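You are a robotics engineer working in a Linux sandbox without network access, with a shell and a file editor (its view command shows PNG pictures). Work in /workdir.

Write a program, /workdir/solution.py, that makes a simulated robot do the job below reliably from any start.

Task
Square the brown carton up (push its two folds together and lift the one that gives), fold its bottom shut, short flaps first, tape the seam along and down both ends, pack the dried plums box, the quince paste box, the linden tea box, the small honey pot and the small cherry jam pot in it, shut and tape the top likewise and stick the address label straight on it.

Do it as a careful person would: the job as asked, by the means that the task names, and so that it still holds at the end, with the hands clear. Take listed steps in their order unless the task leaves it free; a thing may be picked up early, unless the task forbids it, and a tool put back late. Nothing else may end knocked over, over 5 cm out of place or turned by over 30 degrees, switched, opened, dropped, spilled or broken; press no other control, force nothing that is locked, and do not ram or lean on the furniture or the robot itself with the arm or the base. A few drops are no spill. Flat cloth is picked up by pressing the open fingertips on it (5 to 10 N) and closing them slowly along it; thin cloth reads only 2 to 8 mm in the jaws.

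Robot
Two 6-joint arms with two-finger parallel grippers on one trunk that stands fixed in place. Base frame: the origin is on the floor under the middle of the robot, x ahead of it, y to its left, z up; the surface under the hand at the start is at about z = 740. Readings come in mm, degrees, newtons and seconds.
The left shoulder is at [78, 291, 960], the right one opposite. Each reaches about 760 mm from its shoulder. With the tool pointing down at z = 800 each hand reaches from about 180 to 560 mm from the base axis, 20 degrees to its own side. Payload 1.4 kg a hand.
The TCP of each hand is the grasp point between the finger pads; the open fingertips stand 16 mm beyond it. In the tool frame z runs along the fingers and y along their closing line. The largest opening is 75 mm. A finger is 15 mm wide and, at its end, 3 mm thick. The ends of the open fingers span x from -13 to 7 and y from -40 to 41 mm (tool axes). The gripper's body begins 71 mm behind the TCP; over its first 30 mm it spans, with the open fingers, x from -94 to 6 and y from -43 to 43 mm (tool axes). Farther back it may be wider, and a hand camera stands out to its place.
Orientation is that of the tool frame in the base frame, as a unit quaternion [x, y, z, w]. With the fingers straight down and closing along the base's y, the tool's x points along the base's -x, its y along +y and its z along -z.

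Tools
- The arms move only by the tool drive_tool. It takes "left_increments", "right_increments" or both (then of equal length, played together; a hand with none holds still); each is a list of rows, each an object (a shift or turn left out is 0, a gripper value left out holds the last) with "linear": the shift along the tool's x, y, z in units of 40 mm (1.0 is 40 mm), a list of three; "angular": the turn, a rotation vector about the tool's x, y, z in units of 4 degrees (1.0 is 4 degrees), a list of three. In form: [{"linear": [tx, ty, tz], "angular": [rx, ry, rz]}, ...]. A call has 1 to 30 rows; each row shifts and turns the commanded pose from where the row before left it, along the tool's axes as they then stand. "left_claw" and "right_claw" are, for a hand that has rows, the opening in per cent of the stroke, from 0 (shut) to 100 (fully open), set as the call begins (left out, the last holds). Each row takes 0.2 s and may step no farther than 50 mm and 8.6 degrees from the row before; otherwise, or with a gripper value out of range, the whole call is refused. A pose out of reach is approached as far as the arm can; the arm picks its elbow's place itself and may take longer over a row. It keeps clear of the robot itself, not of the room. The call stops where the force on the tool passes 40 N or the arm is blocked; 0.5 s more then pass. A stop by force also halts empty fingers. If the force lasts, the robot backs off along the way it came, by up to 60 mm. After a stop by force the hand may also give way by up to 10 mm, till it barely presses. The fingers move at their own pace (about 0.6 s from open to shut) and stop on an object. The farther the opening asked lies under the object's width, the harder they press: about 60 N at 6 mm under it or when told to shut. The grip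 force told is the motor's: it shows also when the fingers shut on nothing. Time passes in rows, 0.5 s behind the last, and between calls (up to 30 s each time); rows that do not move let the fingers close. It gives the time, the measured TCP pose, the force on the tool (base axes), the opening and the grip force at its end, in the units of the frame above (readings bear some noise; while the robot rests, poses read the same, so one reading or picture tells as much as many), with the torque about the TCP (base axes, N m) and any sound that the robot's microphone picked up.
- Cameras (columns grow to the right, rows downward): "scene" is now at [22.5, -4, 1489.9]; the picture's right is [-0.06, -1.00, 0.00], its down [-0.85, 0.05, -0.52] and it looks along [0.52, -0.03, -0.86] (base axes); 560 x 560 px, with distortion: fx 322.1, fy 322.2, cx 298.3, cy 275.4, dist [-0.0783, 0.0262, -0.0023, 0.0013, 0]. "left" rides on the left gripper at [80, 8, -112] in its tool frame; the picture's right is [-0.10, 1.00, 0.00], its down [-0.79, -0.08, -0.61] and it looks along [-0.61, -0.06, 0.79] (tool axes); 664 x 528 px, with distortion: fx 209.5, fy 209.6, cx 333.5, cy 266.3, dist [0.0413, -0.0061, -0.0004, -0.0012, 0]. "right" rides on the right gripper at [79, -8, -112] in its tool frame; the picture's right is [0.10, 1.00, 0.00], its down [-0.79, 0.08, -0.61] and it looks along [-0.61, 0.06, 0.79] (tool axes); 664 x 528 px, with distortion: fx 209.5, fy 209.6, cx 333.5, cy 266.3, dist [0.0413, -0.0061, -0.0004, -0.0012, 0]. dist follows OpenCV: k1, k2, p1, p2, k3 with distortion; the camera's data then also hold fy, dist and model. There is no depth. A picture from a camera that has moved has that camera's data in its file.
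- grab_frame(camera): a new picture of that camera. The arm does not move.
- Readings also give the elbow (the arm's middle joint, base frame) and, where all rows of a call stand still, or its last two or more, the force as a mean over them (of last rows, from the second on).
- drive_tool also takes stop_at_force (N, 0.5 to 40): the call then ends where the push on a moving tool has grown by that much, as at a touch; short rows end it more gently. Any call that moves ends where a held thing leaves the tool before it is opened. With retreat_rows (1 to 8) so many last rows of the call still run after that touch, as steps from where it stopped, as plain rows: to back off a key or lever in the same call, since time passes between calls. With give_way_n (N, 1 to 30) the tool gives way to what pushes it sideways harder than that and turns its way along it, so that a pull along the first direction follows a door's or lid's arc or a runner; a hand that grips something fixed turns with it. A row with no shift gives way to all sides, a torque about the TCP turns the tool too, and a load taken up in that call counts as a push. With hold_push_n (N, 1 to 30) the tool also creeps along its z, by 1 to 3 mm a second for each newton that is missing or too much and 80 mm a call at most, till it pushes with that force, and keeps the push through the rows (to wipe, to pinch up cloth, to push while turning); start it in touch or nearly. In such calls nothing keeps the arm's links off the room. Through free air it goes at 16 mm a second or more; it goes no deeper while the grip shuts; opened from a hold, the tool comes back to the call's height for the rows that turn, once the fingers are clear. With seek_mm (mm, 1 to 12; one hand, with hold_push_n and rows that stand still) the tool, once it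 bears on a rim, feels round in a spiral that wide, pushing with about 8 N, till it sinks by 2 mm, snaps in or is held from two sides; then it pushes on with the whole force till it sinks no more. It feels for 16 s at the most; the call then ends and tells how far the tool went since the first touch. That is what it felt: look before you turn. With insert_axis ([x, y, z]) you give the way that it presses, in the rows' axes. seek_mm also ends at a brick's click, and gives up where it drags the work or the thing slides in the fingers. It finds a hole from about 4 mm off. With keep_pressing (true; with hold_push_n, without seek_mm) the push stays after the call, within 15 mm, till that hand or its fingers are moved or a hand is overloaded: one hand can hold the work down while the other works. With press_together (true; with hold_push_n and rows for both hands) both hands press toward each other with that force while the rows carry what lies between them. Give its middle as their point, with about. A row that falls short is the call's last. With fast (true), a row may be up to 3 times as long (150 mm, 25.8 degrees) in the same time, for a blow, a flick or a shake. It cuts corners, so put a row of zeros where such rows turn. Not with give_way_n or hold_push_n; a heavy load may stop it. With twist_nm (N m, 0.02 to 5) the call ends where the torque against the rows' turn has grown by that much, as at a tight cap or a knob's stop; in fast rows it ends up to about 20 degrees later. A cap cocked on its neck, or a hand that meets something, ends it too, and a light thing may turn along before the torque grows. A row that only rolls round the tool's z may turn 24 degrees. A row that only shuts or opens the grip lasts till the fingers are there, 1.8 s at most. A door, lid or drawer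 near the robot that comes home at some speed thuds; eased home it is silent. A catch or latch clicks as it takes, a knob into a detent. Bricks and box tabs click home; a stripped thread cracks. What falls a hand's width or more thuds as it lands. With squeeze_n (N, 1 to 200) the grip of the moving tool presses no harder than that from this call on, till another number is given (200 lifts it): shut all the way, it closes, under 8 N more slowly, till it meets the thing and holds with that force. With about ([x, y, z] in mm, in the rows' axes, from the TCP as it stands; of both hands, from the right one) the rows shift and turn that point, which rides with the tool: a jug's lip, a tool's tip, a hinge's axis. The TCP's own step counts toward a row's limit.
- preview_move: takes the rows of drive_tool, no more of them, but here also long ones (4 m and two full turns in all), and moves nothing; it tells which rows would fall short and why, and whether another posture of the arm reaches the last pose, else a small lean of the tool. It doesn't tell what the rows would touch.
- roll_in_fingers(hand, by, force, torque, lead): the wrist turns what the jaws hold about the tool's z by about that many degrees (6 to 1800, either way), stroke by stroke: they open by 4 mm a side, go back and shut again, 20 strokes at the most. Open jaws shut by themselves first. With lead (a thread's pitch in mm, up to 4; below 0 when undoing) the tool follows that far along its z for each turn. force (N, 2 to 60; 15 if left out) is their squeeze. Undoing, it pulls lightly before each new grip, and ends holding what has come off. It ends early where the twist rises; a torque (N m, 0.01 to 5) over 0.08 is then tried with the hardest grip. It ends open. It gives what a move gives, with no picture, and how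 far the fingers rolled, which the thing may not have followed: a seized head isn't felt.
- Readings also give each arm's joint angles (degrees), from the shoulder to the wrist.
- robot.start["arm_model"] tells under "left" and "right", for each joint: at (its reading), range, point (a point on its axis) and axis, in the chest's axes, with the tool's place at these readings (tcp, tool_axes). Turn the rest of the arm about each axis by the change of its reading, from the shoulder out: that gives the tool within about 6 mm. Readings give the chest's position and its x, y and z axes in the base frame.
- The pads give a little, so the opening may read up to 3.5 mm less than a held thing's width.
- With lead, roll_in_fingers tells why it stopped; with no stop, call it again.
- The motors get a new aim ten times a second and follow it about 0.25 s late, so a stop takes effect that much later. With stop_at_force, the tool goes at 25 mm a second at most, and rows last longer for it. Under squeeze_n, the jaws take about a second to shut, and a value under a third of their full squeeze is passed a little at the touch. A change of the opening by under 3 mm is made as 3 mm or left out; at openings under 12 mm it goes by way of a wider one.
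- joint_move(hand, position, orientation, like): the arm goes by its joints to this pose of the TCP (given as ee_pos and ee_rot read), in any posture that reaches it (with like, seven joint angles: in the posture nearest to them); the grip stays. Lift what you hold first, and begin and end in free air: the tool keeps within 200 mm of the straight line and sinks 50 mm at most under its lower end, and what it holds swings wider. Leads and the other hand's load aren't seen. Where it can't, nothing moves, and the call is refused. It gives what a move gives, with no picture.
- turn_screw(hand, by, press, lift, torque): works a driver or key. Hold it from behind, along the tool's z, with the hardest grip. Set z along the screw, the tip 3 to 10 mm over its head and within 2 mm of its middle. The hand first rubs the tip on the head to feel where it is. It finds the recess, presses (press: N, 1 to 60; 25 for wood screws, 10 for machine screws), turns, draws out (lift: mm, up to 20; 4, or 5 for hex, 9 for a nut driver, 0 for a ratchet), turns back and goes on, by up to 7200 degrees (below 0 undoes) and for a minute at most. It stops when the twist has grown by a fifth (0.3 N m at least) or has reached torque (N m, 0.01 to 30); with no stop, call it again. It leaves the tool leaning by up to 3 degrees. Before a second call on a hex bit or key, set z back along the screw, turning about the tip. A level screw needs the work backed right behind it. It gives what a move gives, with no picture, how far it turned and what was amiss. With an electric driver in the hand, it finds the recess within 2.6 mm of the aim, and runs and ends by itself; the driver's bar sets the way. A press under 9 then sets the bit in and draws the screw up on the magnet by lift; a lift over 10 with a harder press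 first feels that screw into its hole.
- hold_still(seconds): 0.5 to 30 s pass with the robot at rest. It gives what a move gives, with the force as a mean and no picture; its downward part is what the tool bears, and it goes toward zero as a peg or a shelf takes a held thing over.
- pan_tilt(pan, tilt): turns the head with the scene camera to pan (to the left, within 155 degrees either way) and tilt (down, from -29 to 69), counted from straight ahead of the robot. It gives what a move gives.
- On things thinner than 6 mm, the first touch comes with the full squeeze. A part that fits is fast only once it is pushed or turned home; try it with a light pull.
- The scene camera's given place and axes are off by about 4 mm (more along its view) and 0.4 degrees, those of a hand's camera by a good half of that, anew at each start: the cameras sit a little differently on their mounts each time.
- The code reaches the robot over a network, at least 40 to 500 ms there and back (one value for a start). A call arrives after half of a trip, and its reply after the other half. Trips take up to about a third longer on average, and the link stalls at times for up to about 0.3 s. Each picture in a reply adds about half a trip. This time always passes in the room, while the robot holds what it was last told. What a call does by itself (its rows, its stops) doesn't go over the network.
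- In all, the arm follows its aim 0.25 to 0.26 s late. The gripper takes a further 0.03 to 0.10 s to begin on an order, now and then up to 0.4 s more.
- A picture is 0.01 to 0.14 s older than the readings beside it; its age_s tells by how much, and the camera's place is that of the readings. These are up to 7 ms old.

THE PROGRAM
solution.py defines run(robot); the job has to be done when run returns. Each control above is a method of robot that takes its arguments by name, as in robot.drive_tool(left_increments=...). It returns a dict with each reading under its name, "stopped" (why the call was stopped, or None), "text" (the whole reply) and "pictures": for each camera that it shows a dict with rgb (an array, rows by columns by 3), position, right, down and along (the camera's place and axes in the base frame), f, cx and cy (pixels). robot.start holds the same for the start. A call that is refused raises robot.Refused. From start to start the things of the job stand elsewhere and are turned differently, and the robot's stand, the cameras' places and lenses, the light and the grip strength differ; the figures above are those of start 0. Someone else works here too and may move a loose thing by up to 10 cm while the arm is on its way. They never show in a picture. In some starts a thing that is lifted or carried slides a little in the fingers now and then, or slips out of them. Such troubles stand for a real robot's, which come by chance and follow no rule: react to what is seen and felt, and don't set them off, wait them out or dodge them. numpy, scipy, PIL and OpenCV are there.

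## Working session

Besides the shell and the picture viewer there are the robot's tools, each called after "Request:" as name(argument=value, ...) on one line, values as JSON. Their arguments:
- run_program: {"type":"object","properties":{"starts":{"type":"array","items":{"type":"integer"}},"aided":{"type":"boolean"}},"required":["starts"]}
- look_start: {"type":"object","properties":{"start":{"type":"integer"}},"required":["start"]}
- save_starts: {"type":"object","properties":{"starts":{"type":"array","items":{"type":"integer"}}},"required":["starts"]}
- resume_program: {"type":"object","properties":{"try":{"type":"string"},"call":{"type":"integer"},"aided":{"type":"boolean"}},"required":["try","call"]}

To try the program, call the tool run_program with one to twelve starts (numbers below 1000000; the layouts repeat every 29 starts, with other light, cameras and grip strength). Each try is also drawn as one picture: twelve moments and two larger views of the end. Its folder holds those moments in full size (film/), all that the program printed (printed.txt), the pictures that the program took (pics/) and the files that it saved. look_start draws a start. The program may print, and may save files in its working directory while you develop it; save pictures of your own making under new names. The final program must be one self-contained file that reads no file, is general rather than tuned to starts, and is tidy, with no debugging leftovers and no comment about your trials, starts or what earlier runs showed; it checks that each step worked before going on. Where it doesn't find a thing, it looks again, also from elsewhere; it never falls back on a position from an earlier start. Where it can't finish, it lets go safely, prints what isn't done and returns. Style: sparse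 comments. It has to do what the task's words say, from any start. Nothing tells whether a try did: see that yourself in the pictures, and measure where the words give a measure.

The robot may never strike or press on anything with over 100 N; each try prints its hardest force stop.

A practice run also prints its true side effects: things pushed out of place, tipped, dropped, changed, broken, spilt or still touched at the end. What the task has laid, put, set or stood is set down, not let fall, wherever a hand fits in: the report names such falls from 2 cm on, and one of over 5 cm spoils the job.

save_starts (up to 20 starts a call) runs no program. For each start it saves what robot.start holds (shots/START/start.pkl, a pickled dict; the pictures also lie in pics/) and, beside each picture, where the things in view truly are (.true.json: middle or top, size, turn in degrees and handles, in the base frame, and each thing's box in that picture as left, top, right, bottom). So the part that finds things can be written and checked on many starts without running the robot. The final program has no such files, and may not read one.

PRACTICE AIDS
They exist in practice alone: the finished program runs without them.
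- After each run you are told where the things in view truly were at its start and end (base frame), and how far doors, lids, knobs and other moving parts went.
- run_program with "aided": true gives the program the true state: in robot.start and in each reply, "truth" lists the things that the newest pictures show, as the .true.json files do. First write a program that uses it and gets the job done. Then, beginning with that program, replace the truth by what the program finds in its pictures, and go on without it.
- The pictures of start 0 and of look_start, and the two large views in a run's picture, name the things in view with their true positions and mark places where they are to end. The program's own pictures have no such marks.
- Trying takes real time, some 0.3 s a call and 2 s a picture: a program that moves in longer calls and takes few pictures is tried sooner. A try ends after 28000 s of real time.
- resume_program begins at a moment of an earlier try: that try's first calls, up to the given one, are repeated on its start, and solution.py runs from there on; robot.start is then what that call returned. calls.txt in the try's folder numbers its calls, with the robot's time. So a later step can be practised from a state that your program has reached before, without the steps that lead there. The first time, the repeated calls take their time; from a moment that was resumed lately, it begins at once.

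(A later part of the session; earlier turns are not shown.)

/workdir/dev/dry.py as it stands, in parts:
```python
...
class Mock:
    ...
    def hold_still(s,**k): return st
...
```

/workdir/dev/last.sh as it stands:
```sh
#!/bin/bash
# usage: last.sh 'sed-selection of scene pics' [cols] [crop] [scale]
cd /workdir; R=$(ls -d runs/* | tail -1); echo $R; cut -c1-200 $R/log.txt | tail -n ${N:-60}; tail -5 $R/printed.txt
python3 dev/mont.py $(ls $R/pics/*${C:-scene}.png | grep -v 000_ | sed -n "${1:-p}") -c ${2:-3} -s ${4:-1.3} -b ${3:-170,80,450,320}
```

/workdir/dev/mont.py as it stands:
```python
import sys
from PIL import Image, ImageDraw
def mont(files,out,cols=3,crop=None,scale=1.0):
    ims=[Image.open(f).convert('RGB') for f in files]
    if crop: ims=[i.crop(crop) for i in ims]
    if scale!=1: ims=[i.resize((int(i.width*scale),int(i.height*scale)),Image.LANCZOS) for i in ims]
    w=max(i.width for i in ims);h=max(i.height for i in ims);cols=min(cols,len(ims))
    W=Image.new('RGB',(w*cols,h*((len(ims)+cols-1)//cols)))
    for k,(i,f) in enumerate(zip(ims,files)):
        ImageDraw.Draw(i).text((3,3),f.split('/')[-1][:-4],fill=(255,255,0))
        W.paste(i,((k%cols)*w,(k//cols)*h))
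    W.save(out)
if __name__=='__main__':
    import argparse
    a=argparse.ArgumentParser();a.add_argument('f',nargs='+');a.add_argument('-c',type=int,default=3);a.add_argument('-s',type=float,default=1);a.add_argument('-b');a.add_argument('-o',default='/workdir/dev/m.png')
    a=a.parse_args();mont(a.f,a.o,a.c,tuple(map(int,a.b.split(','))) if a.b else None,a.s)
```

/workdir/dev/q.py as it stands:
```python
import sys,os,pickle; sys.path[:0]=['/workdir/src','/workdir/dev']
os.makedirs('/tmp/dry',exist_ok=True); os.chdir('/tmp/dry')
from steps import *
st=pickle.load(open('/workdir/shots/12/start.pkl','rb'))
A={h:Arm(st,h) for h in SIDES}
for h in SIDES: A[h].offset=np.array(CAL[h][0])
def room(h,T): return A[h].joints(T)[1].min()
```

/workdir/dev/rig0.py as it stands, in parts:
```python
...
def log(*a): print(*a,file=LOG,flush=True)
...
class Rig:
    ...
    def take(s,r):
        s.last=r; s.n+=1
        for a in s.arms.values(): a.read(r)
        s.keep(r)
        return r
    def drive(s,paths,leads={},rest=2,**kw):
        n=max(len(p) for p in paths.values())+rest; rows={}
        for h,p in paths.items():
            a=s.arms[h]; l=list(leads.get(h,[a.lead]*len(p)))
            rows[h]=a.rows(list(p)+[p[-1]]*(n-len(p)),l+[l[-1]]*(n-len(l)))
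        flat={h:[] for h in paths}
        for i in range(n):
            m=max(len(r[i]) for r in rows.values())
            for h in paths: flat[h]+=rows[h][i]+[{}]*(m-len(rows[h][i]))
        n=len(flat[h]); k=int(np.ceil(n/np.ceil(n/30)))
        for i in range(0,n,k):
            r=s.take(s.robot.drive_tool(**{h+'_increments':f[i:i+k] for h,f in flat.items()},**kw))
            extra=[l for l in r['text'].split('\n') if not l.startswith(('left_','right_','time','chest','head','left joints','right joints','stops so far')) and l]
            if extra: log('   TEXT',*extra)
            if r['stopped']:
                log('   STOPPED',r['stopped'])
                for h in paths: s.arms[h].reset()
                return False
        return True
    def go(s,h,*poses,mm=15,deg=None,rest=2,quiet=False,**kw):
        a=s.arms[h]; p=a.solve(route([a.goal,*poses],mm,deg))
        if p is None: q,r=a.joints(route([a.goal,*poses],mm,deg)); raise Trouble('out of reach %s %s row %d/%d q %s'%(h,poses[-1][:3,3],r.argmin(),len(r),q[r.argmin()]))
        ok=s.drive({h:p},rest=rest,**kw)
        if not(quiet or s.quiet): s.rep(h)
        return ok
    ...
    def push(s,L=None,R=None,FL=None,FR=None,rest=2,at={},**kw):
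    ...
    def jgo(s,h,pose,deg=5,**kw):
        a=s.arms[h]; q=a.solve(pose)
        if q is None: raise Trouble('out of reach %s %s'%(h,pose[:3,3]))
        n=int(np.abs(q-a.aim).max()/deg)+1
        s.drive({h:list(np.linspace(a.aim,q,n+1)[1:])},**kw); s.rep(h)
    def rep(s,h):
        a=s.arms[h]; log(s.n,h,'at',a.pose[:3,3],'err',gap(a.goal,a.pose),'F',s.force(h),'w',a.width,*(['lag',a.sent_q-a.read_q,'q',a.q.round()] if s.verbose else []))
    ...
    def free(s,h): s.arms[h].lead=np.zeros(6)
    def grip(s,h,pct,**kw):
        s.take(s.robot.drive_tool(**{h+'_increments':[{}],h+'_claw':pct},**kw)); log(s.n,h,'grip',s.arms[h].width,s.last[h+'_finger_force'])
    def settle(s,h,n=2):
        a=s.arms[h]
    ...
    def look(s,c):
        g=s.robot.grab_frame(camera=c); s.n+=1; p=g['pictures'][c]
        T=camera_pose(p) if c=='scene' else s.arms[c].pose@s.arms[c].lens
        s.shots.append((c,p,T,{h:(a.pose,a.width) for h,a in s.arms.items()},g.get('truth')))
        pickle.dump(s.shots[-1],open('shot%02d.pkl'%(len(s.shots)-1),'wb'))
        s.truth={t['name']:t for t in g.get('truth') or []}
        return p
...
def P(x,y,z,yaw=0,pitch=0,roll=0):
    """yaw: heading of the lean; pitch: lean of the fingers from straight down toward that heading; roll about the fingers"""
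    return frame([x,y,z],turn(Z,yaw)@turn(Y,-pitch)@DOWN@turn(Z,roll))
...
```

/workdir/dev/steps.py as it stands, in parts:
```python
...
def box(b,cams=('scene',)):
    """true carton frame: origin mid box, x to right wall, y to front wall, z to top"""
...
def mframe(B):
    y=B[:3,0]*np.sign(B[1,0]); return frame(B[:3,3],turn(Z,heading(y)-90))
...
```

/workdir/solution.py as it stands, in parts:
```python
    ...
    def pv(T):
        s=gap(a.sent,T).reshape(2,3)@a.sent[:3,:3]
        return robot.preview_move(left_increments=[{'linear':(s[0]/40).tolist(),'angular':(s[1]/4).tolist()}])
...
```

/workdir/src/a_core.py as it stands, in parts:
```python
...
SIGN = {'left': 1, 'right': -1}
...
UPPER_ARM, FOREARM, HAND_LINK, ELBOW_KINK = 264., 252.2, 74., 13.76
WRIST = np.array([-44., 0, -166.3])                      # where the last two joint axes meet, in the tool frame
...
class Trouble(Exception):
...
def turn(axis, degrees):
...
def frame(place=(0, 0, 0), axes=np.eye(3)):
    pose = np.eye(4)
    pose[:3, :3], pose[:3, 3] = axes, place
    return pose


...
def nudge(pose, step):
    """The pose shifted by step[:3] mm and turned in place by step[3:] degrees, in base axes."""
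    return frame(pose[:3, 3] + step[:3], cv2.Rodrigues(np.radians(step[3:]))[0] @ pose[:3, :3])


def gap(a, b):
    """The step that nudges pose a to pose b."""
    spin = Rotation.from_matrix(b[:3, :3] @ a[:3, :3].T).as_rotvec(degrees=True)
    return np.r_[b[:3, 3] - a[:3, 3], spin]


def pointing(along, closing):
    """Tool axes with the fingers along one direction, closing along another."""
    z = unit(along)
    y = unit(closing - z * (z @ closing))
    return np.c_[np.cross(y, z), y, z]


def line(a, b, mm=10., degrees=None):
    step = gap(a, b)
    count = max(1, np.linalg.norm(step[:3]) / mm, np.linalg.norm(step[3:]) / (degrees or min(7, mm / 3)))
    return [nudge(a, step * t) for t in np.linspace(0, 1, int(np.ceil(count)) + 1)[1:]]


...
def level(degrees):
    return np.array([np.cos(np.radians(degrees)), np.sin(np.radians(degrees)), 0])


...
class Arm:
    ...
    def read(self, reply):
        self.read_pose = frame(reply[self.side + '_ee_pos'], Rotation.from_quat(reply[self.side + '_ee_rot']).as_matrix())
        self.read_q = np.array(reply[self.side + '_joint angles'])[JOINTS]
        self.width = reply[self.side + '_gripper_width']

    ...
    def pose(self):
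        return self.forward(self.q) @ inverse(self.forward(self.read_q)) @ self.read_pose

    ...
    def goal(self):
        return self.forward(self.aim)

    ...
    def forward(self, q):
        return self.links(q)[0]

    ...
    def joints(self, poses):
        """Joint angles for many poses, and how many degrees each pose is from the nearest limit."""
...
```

```bash
cd /workdir; cat >> src/a_core.py <<'E'


# ---------------------------------------------------------------- room taken by the arms

def balls(a, b, radius, count):
    return np.c_[np.linspace(a, b, count), np.broadcast_to(radius, count)]


def hand_balls(width):
    """The hand as balls (x, y, z, radius) in the tool frame."""
    parts = [balls([-44, 0, -105], [-44, 0, -185], 32, 4), balls([-50, 0, -180], [-85, 0, -180], 33, 2),
             balls([0, 0, -125], [70, 0, -122], 10, 5), balls([83, 0, -118], [83, 0, -118], 24, 1)]
    for y in (-30, -10, 10, 30):
        parts.append(balls([-7, y, -78], [-81, y, -78], 15, 5))
    for z, back, thick in ((13, -9, 3), (4, -14, 6), (-7, -23, 9), (-20, -35, 12), (-36, -57, 17), (-54, -94, 23)):
        r = thick / 2
        for side in (-1, 1):
            y = side * (width / 2 + r)
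            parts.append(balls([6 - r, y, z], [back + r, y, z], r, 3 + (z < -30) + (z < -50)))
    return np.vstack(parts)


def arm_balls(arm, poses, width):
    """Hand and arm as balls in the base frame, for each of the poses."""
    poses = np.asarray(poses).reshape(-1, 4, 4)
    hand = hand_balls(width)
    hand = np.concatenate([hand[:, :3] @ poses[:, :3, :3].transpose(0, 2, 1) + poses[:, None, :3, 3],
                           np.broadcast_to(hand[:, 3:], (len(poses), len(hand), 1))], -1)
    q = np.radians(arm.joints(poses)[0])
    pan = -SIGN[arm.side] * q[:, 0]
    out = np.c_[np.cos(pan), np.sin(pan), 0 * pan]
    shoulder = [*arm.points[0, :2], arm.points[1, 2]] + 20 * out
    elbow = shoulder + UPPER_ARM * (out * np.sin(q[:, 1:2]) + Z * np.cos(q[:, 1:2]))
    slope = q[:, 1:2] + q[:, 2:3] - np.radians(ELBOW_KINK)
    knuckle = elbow + FOREARM * (out * np.sin(slope) + Z * np.cos(slope))
    wrist = poses[:, :3, 3] + poses[:, :3, :3] @ WRIST
    links = [np.linspace(a, b, n, axis=1) for a, b, n in ((shoulder, elbow, 7), (elbow, knuckle, 7), (knuckle, wrist, 3))]
    links = np.concatenate(links, 1)
    return np.concatenate([hand, np.concatenate([links, np.full((*links.shape[:2], 1), 42.)], -1)], 1)


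def box_distance(balls_, pose, half):
    reach = np.abs((balls_[..., :3] - pose[:3, 3]) @ pose[:3, :3]) - half
    return np.linalg.norm(np.maximum(reach, 0), axis=-1) + np.minimum(reach.max(-1), 0) - balls_[..., 3]


def ball_distance(a, b):
    between = np.linalg.norm(a[..., :, None, :3] - b[..., None, :, :3], axis=-1) - a[..., :, None, 3] - b[..., None, :, 3]
    return between.min((-1, -2))


PLATE = frame([31, 0, 872]), np.array([104, 415, 20])
E
python3 - <<'E'
import sys; sys.path.insert(0,'/workdir/dev')
from q import *
import re
S,out=pickle.load(open('/workdir/runs/031_start12/pv.pkl','rb')); a=A['left']; a.offset*=0
ok=[];bad=[]
nh=len(hand_balls(75)); print(nh)
for T,t in out:
    B=arm_balls(a,line(S,T),75); d=box_distance(B[:,:nh],*PLATE); dd=d.min()
    own=ball_distance(B[:,:nh],B[:,nh:nh+6]).min(); 
    (ok if 'every' in t else bad).append((dd,own,t,T,B[np.unravel_index(d.argmin(),d.shape)],d.argmin()%nh))
print(len(ok),len(bad))
print('ok',np.sort([o[0] for o in ok])[:15],np.sort([o[1] for o in ok])[:15])
for o in sorted(ok,key=lambda o:o[0])[:6]: print(o[0].round(),o[4],o[5])
for o in sorted(bad,key=lambda o:-o[0])[:22]: print(o[0].round(),o[1].round(),o[2][42:110],o[4],o[5])
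E
```

```text
74
196 54
ok [-36.9 -16.4 -12.7 -12.6 -10.8  -8.3  -1.2   2.1   3.    4.9   5.8   6.4   6.7   9.2  11.8] [ 1.1  9.7 12.9 16.2 18.9 20.9 21.1 23.  23.4 23.8 24.2 25.4 29.7 30.8 31.1]
-37.0 [122.1  66.1 877.6  24. ] 11
-16.0 [121.6  12.  875.9   3. ] 38
-13.0 [125.5  -8.  887.8   8.5] 60
-13.0 [146.4 -33.2 892.7  24. ] 11
-11.0 [139.  422.7 902.   24. ] 11
-8.0 [149.2 -73.5 898.7  24. ] 11
76.0 -13.0 the arm would meet the robot's body; short by 160.0 mm and 51.0 degr [103.2 309.8 992.3  24. ] 11
58.0 -9.0 the arm would meet the robot's body; short by 8.0 mm and 2.0 degrees [133.6 316.2 974.5  24. ] 11
39.0 6.0 the arm would meet the robot's body; short by 7.0 mm and 4.0 degrees [151.2 234.8 936.3   8.5] 60
38.0 -0.0 the arm would meet the robot's body; short by 36.0 mm and 9.0 degree [101.8 232.7 953.6  24. ] 11
30.0 7.0 the arm would meet the robot's body; short by 51.0 mm and 25.0 degre [145.8 403.6 921.5   1.5] 35
25.0 12.0 the arm would meet the robot's body; short by 8.0 mm and 3.0 degrees [158.4 362.3 904.2   1.5] 35
25.0 53.0 the arm would meet the robot's body; short by 42.0 mm and 15.0 degre [162.9 437.9 882.8  11.5] 69
24.0 125.0 the arm would meet the robot's body; short by 13.0 mm and 5.0 degree [179.1  85.4 928.6  33. ] 5
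23.0 -2.0 the arm would meet the robot's body; short by 9.0 mm and 1.0 degrees [168.1 150.3 902.5  11.5] 64
18.0 66.0 the arm would meet the robot's body; short by 17.0 mm and 3.0 degree [177.  250.7 853.8  24. ] 11
17.0 -39.0 the arm would meet the robot's body; short by 234.0 mm and 71.0 degr [141.3 432.4 905.1   6. ] 53
15.0 59.0 the arm would meet the robot's body; short by 15.0 mm and 4.0 degree [161.6 246.5 892.   11.5] 69
14.0 69.0 the arm would meet the robot's body; short by 40.0 mm and 5.0 degree [169.9 407.2 838.   24. ] 11
13.0 65.0 the arm would meet the robot's body; short by 9.0 mm and 1.0 degrees [171.7 421.1 861.5  24. ] 11
12.0 67.0 the arm would meet the robot's body; short by 31.0 mm and 12.0 degre [157.2 213.  845.8  11.5] 69
9.0 118.0 the arm would meet the robot's body; short by 3.0 mm and 1.0 degrees [150.   -3.2 893.3   6. ] 52
8.0 -18.0 the arm would meet the robot's body; short by 157.0 mm and 40.0 degr [142.7 426.5 892.7   6. ] 53
8.0 61.0 the arm would meet the robot's body; short by 17.0 mm and 1.0 degree [166.7 379.2 857.9  24. ] 11
5.0 -45.0 the arm would meet the robot's body; short by 112.0 mm and 24.0 degr [ 48.1 273.3 921.1  24. ] 11
5.0 32.0 the arm would meet the robot's body; short by 25.0 mm and 4.0 degree [151.5 246.5 863.9  11.5] 64
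0.0 23.0 the arm would meet the robot's body; short by 26.0 mm and 9.0 degree [139.4 425.8 875.6  11.5] 69
-4.0 -32.0 the arm would meet the robot's body; short by 60.0 mm and 27.0 degre [131.1 410.2 899.4  11.5] 72
```

```bash
cd /workdir
python3 - <<'E'
s=open('dev/rig0.py').read()
s=s.replace("""        n=max(len(p) for p in paths.values())+rest; rows={}
""","""        n=max(len(p) for p in paths.values())+rest; rows={}
        s.check(paths,leads,n)
""")
s=s.replace("""            if extra: log('   TEXT',*extra)
""","""            if extra: log('   TEXT',*extra)
            if 'out of reach' in r['text']: raise Trouble('fell short')
""")
s=s.replace("""    def go(s,h""","""    def check(s,paths,leads,n):
        B={}
        for h,a in s.arms.items():
            p=list(paths.get(h,[a.aim])); l=list(leads.get(h,[a.lead]*len(p))); p=[q-a.offset+d for q,d in zip(p,l)]
            B[h]=arm_balls(a,[a.forward(q) for q in p+[p[-1]]*(n-len(p))],a.width)
        nh=len(hand_balls(0)); o=[]
        for h in paths:
            d=box_distance(B[h][:,:nh],*PLATE).min(); o+=['%s plate %.0f'%(h,d)]*int(d<30)
            d=ball_distance(B[h][:,:nh],B[h][:,nh:nh+5]).min(); o+=['%s own %.0f'%(h,d)]*int(d<15)
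        d=ball_distance(B['left'],B['right']).min(); o+=['arms %.0f'%d]*int(d<30)
        if o:
            import traceback; f=[f for f in traceback.extract_stack() if f.filename.endswith('solution.py')][-1]
            (print if getattr(s,'dry',0) else log)('WARN line',f.lineno,*o)
    def go(s,h""",1)
s=s.replace("""    def grip(s,h,pct,**kw):
""","""    def grip(s,h,pct,**kw):
        if getattr(s,'dry',0): s.arms[h].width=pct*.75
""")
open('dev/rig0.py','w').write(s)
E
cat > solution.py <<'E'
import sys; sys.path.insert(0,'/workdir/dev')
from steps import *
def pinch(M,bend,yaw=25,back=0,y=-45):
    H=M@frame([-50.5,y,74],turn(Y,bend))
    return H@frame([-52,0,0],pointing(level(yaw),-Z))@frame([0,0,-back])
def run(robot):
    b=Rig(robot); b.quiet=True; h='right'
    b.jgo('left',P(330,330,1000,10,20))
    M=mframe(box(b)); T=pinch(M,25); T[:3,3]=pinch(M,0)[:3,3]+[0,0,4]
    b.free(h); b.grip(h,70); b.jgo(h,frame([0,0,40])@T@frame([0,0,-55])); b.go(h,T@frame([0,0,-55]),T); b.settle(h)
    box(b); b.look('right')
    b.push(R=line(T,pinch(M,25),4),right_claw=0); b.rep(h); box(b)
    M2=frame([385,-100,866],turn(Z,10)@turn(Y,90))
    ts=np.linspace(0,1,31)[1:]
    def at(t):
        m=nudge(M,gap(M,M2)*t); th=np.radians(90*t); m[2,3]=740+126*np.sin(th)+77*np.cos(th)+12*np.sin(np.pi*t); return m
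    for part in (ts[:10],ts[10:20],ts[20:]):
        b.push(R=[pinch(at(t),25-40*t) for t in part]); log(at(part[-1])[:3,3],at(part[-1])[:3,0]); box(b)
    b.take(robot.hold_still(seconds=3)); box(b)
    b.grip(h,60); box(b)
    b.go(h,b.right.goal@frame([0,0,-25]),P(330,-300,1020,10,30)); box(b)
E
python3 dev/dry.py 26 57 2>&1 | tail -4
```

```text
57 166.5 s hold_still
dry ok
```

Request:
resume_program(try="026_start12", call=57, aided=true)

```text
start 12: the program ran to its end; ended at 209 s after 23 calls; force stops 0; side effects: none; picture: runs/032_start12/film.png
truly, at the start (base frame, mm): brown carton middle [440.0, 25.0, 742.0], turned -90.0 degrees; dried plums box middle [327.0, 244.0, 758.0], turned 77.0 degrees; brown carton inside top [395.0, 25.0, 818.0], turned -90.0 degrees; quince paste box middle [357.0, 420.0, 754.0], turned -6.0 degrees; linden tea box middle [530.0, 435.0, 760.0], turned -176.0 degrees; small honey pot middle [483.0, -488.0, 761.0], turned 83.0 degrees; small cherry jam pot middle [563.0, -473.0, 761.0], turned 130.0 degrees; address label middle [550.0, 240.0, 815.0], turned -90.0 degrees; red tape gun middle [456.0, -341.0, 769.0], turned 2.0 degrees; brown carton left bottom flap middle [355.0, 60.0, 748.0], turned to 0.0 degrees (shut 90.0, open 0.0); brown carton front bottom flap middle [351.0, 25.0, 742.0], turned to 0.0 degrees (shut 90.0, open 0.0); brown carton left wall middle [440.0, 60.0, 748.0], turned to 2.0 degrees (shut 90.0, open 0.0); brown carton right bottom flap middle [355.0, -160.0, 744.0], turned to -0.0 degrees (shut 90.0, open 0.0); brown carton left top flap middle [525.0, 60.0, 748.0], turned to 0.0 degrees (shut 90.0, open 0.0); brown carton back bottom flap middle [351.0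, -125.0, 751.0], turned to 0.0 degrees (shut 90.0, open 0.0); label feeder middle [576.0, 240.0, 777.0], turned -90.0 degrees
truly, at the end (base frame, mm): brown carton middle [406.0, 40.0, 742.0], turned -113.0 degrees; dried plums box middle [327.0, 244.0, 758.0], turned 77.0 degrees; brown carton inside top [365.0, 57.0, 818.0], turned -113.0 degrees; quince paste box middle [357.0, 420.0, 754.0], turned -6.0 degrees; linden tea box middle [530.0, 435.0, 760.0], turned -176.0 degrees; small honey pot middle [483.0, -488.0, 761.0], turned 83.0 degrees; small cherry jam pot middle [563.0, -473.0, 761.0], turned 130.0 degrees; address label middle [550.0, 240.0, 815.0], turned -90.0 degrees; brown carton left bottom flap middle [372.0, 178.0, 819.0], turned to 1.5 degrees (shut 90.0, open 0.0); brown carton back bottom flap middle [327.0, 80.0, 894.0], turned to 1.2 degrees (shut 90.0, open 0.0); brown carton left wall middle [450.0, 146.0, 819.0], turned to 92.6 degrees (shut 90.0, open 0.0); brown carton back wall middle [409.0, 46.0, 895.0], turned to 87.4 degrees (shut 90.0, open 0.0); brown carton right top flap middle [443.0, -93.0, 819.0], turned to -0.0 degrees (shut 90.0, open 0.0); brown carton right wall middle [365.0, -60.0, 819.0], turned to 92.6 degrees (shut 90.0, open 0.0); red tape gun middle [345.0, -501.0, 769.0], turned -99.0 degrees; brown carton left top flap middle [529.0, 113.0, 819.0], turned to 1.3 degrees (shut 90.0, open 0.0)
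truly, parts that move: brown carton left bottom flap turns from 90 (shut) to 0 (open) degrees: 0 at the start, 0 to 1.5 on the way, 1.5 at the end; brown carton front bottom flap turns from 90 (shut) to 0 (open) degrees: 0 at the start, 0 to 1.2 on the way, 1.2 at the end; brown carton left wall turns from 90 (shut) to 0 (open) degrees: 2 at the start, 2 to 92.6 on the way, 92.6 at the end; brown carton right bottom flap turns from 90 (shut) to 0 (open) degrees: -0 at the start, -0 to 1.5 on the way, 1.5 at the end; brown carton left top flap turns from 90 (shut) to 0 (open) degrees: 0 at the start, 0 to 1.3 on the way, 1.3 at the end; brown carton back bottom flap turns from 90 (shut) to 0 (open) degrees: 0 at the start, 0 to 1.2 on the way, 1.2 at the end; brown carton right wall turns from 90 (shut) to 0 (open) degrees: 92.6 at the start, 92.6 to 104.1 on the way, 92.6 at the end; brown carton right top flap turns from 90 (shut) to 0 (open) degrees: -0 at the start, -0 to -0 on the way, -0 at the end
```

```bash
cd /workdir; dev/last.sh '2,$p' 4 180,40,480,340 1.0
```

```text
runs/032_start12
resumed /workdir/runs/026_start12/state.pkl
1 left at [331.7 329.9 996.1] err [ 1.6 -0.1 -3.9 -0.5  0.   0.5] F [-1.4  0.   4.1] w 0.0
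2   BOX a=92.6 [422.    8.7 819.7] x [ -10. -100.   -0.] z [100. -10.   0.] res 3.4 
3 right grip 53.1 0.0
4 right at [266.3 -47.6 955.2] err [-2.1 -2.7 -3.6  0.7  1.   0.2] F [-0.8 -0.4  2.5] w 53.1
7 right at [315.4 -26.3 897.2] err [-0.2 -0.2 -0.5 -0.2 -0.1  0.2] F [0.8 0.4 1.3] w 53.1
8   BOX a=104.1 [406.2  39.6 819.3] x [-39. -92.   0.] z [ 92. -39.   1.] res 3.7 
10 right at [317.1 -28.4 911.3] err [-3.3 -1.8 -4.4  0.3  0.7  0.6] F [ 0.8 -0.5  0.1] w 0.0
11   BOX a=92.6 [406.1  39.2 818.9] x [-39. -92.   0.] z [ 92. -39.   1.] res 3.3 
[409.7 -27.6 880.1] [ 0.9 -0.  -0.5]
13   BOX a=92.6 [406.2  39.6 819.3] x [-39. -92.   0.] z [ 92. -39.   0.] res 3.3 
[397.3 -63.8 898. ] [ 0.5  0.  -0.9]
15   BOX a=92.6 [406.2  39.6 819.3] x [-39. -92.   0.] z [ 92. -39.   0.] res 3.3 
[ 385. -100.  866.] [-0. -0. -1.]
17   BOX a=92.6 [406.1  39.3 818.8] x [-39. -92.   0.] z [ 92. -39.  -0.] res 3.3 
19   BOX a=92.6 [406.1  39.3 818.8] x [-39. -92.   0.] z [ 92. -39.  -0.] res 3.3 
20 right grip 45.5 0.2
21   BOX a=92.6 [406.1  39.3 818.8] x [-39. -92.   0.] z [ 92. -39.  -0.] res 3.3 
23   BOX a=92.6 [406.4  40.3 818.9] x [-39. -92.  -0.] z [ 92. -39.  -0.] res 3.4 
```

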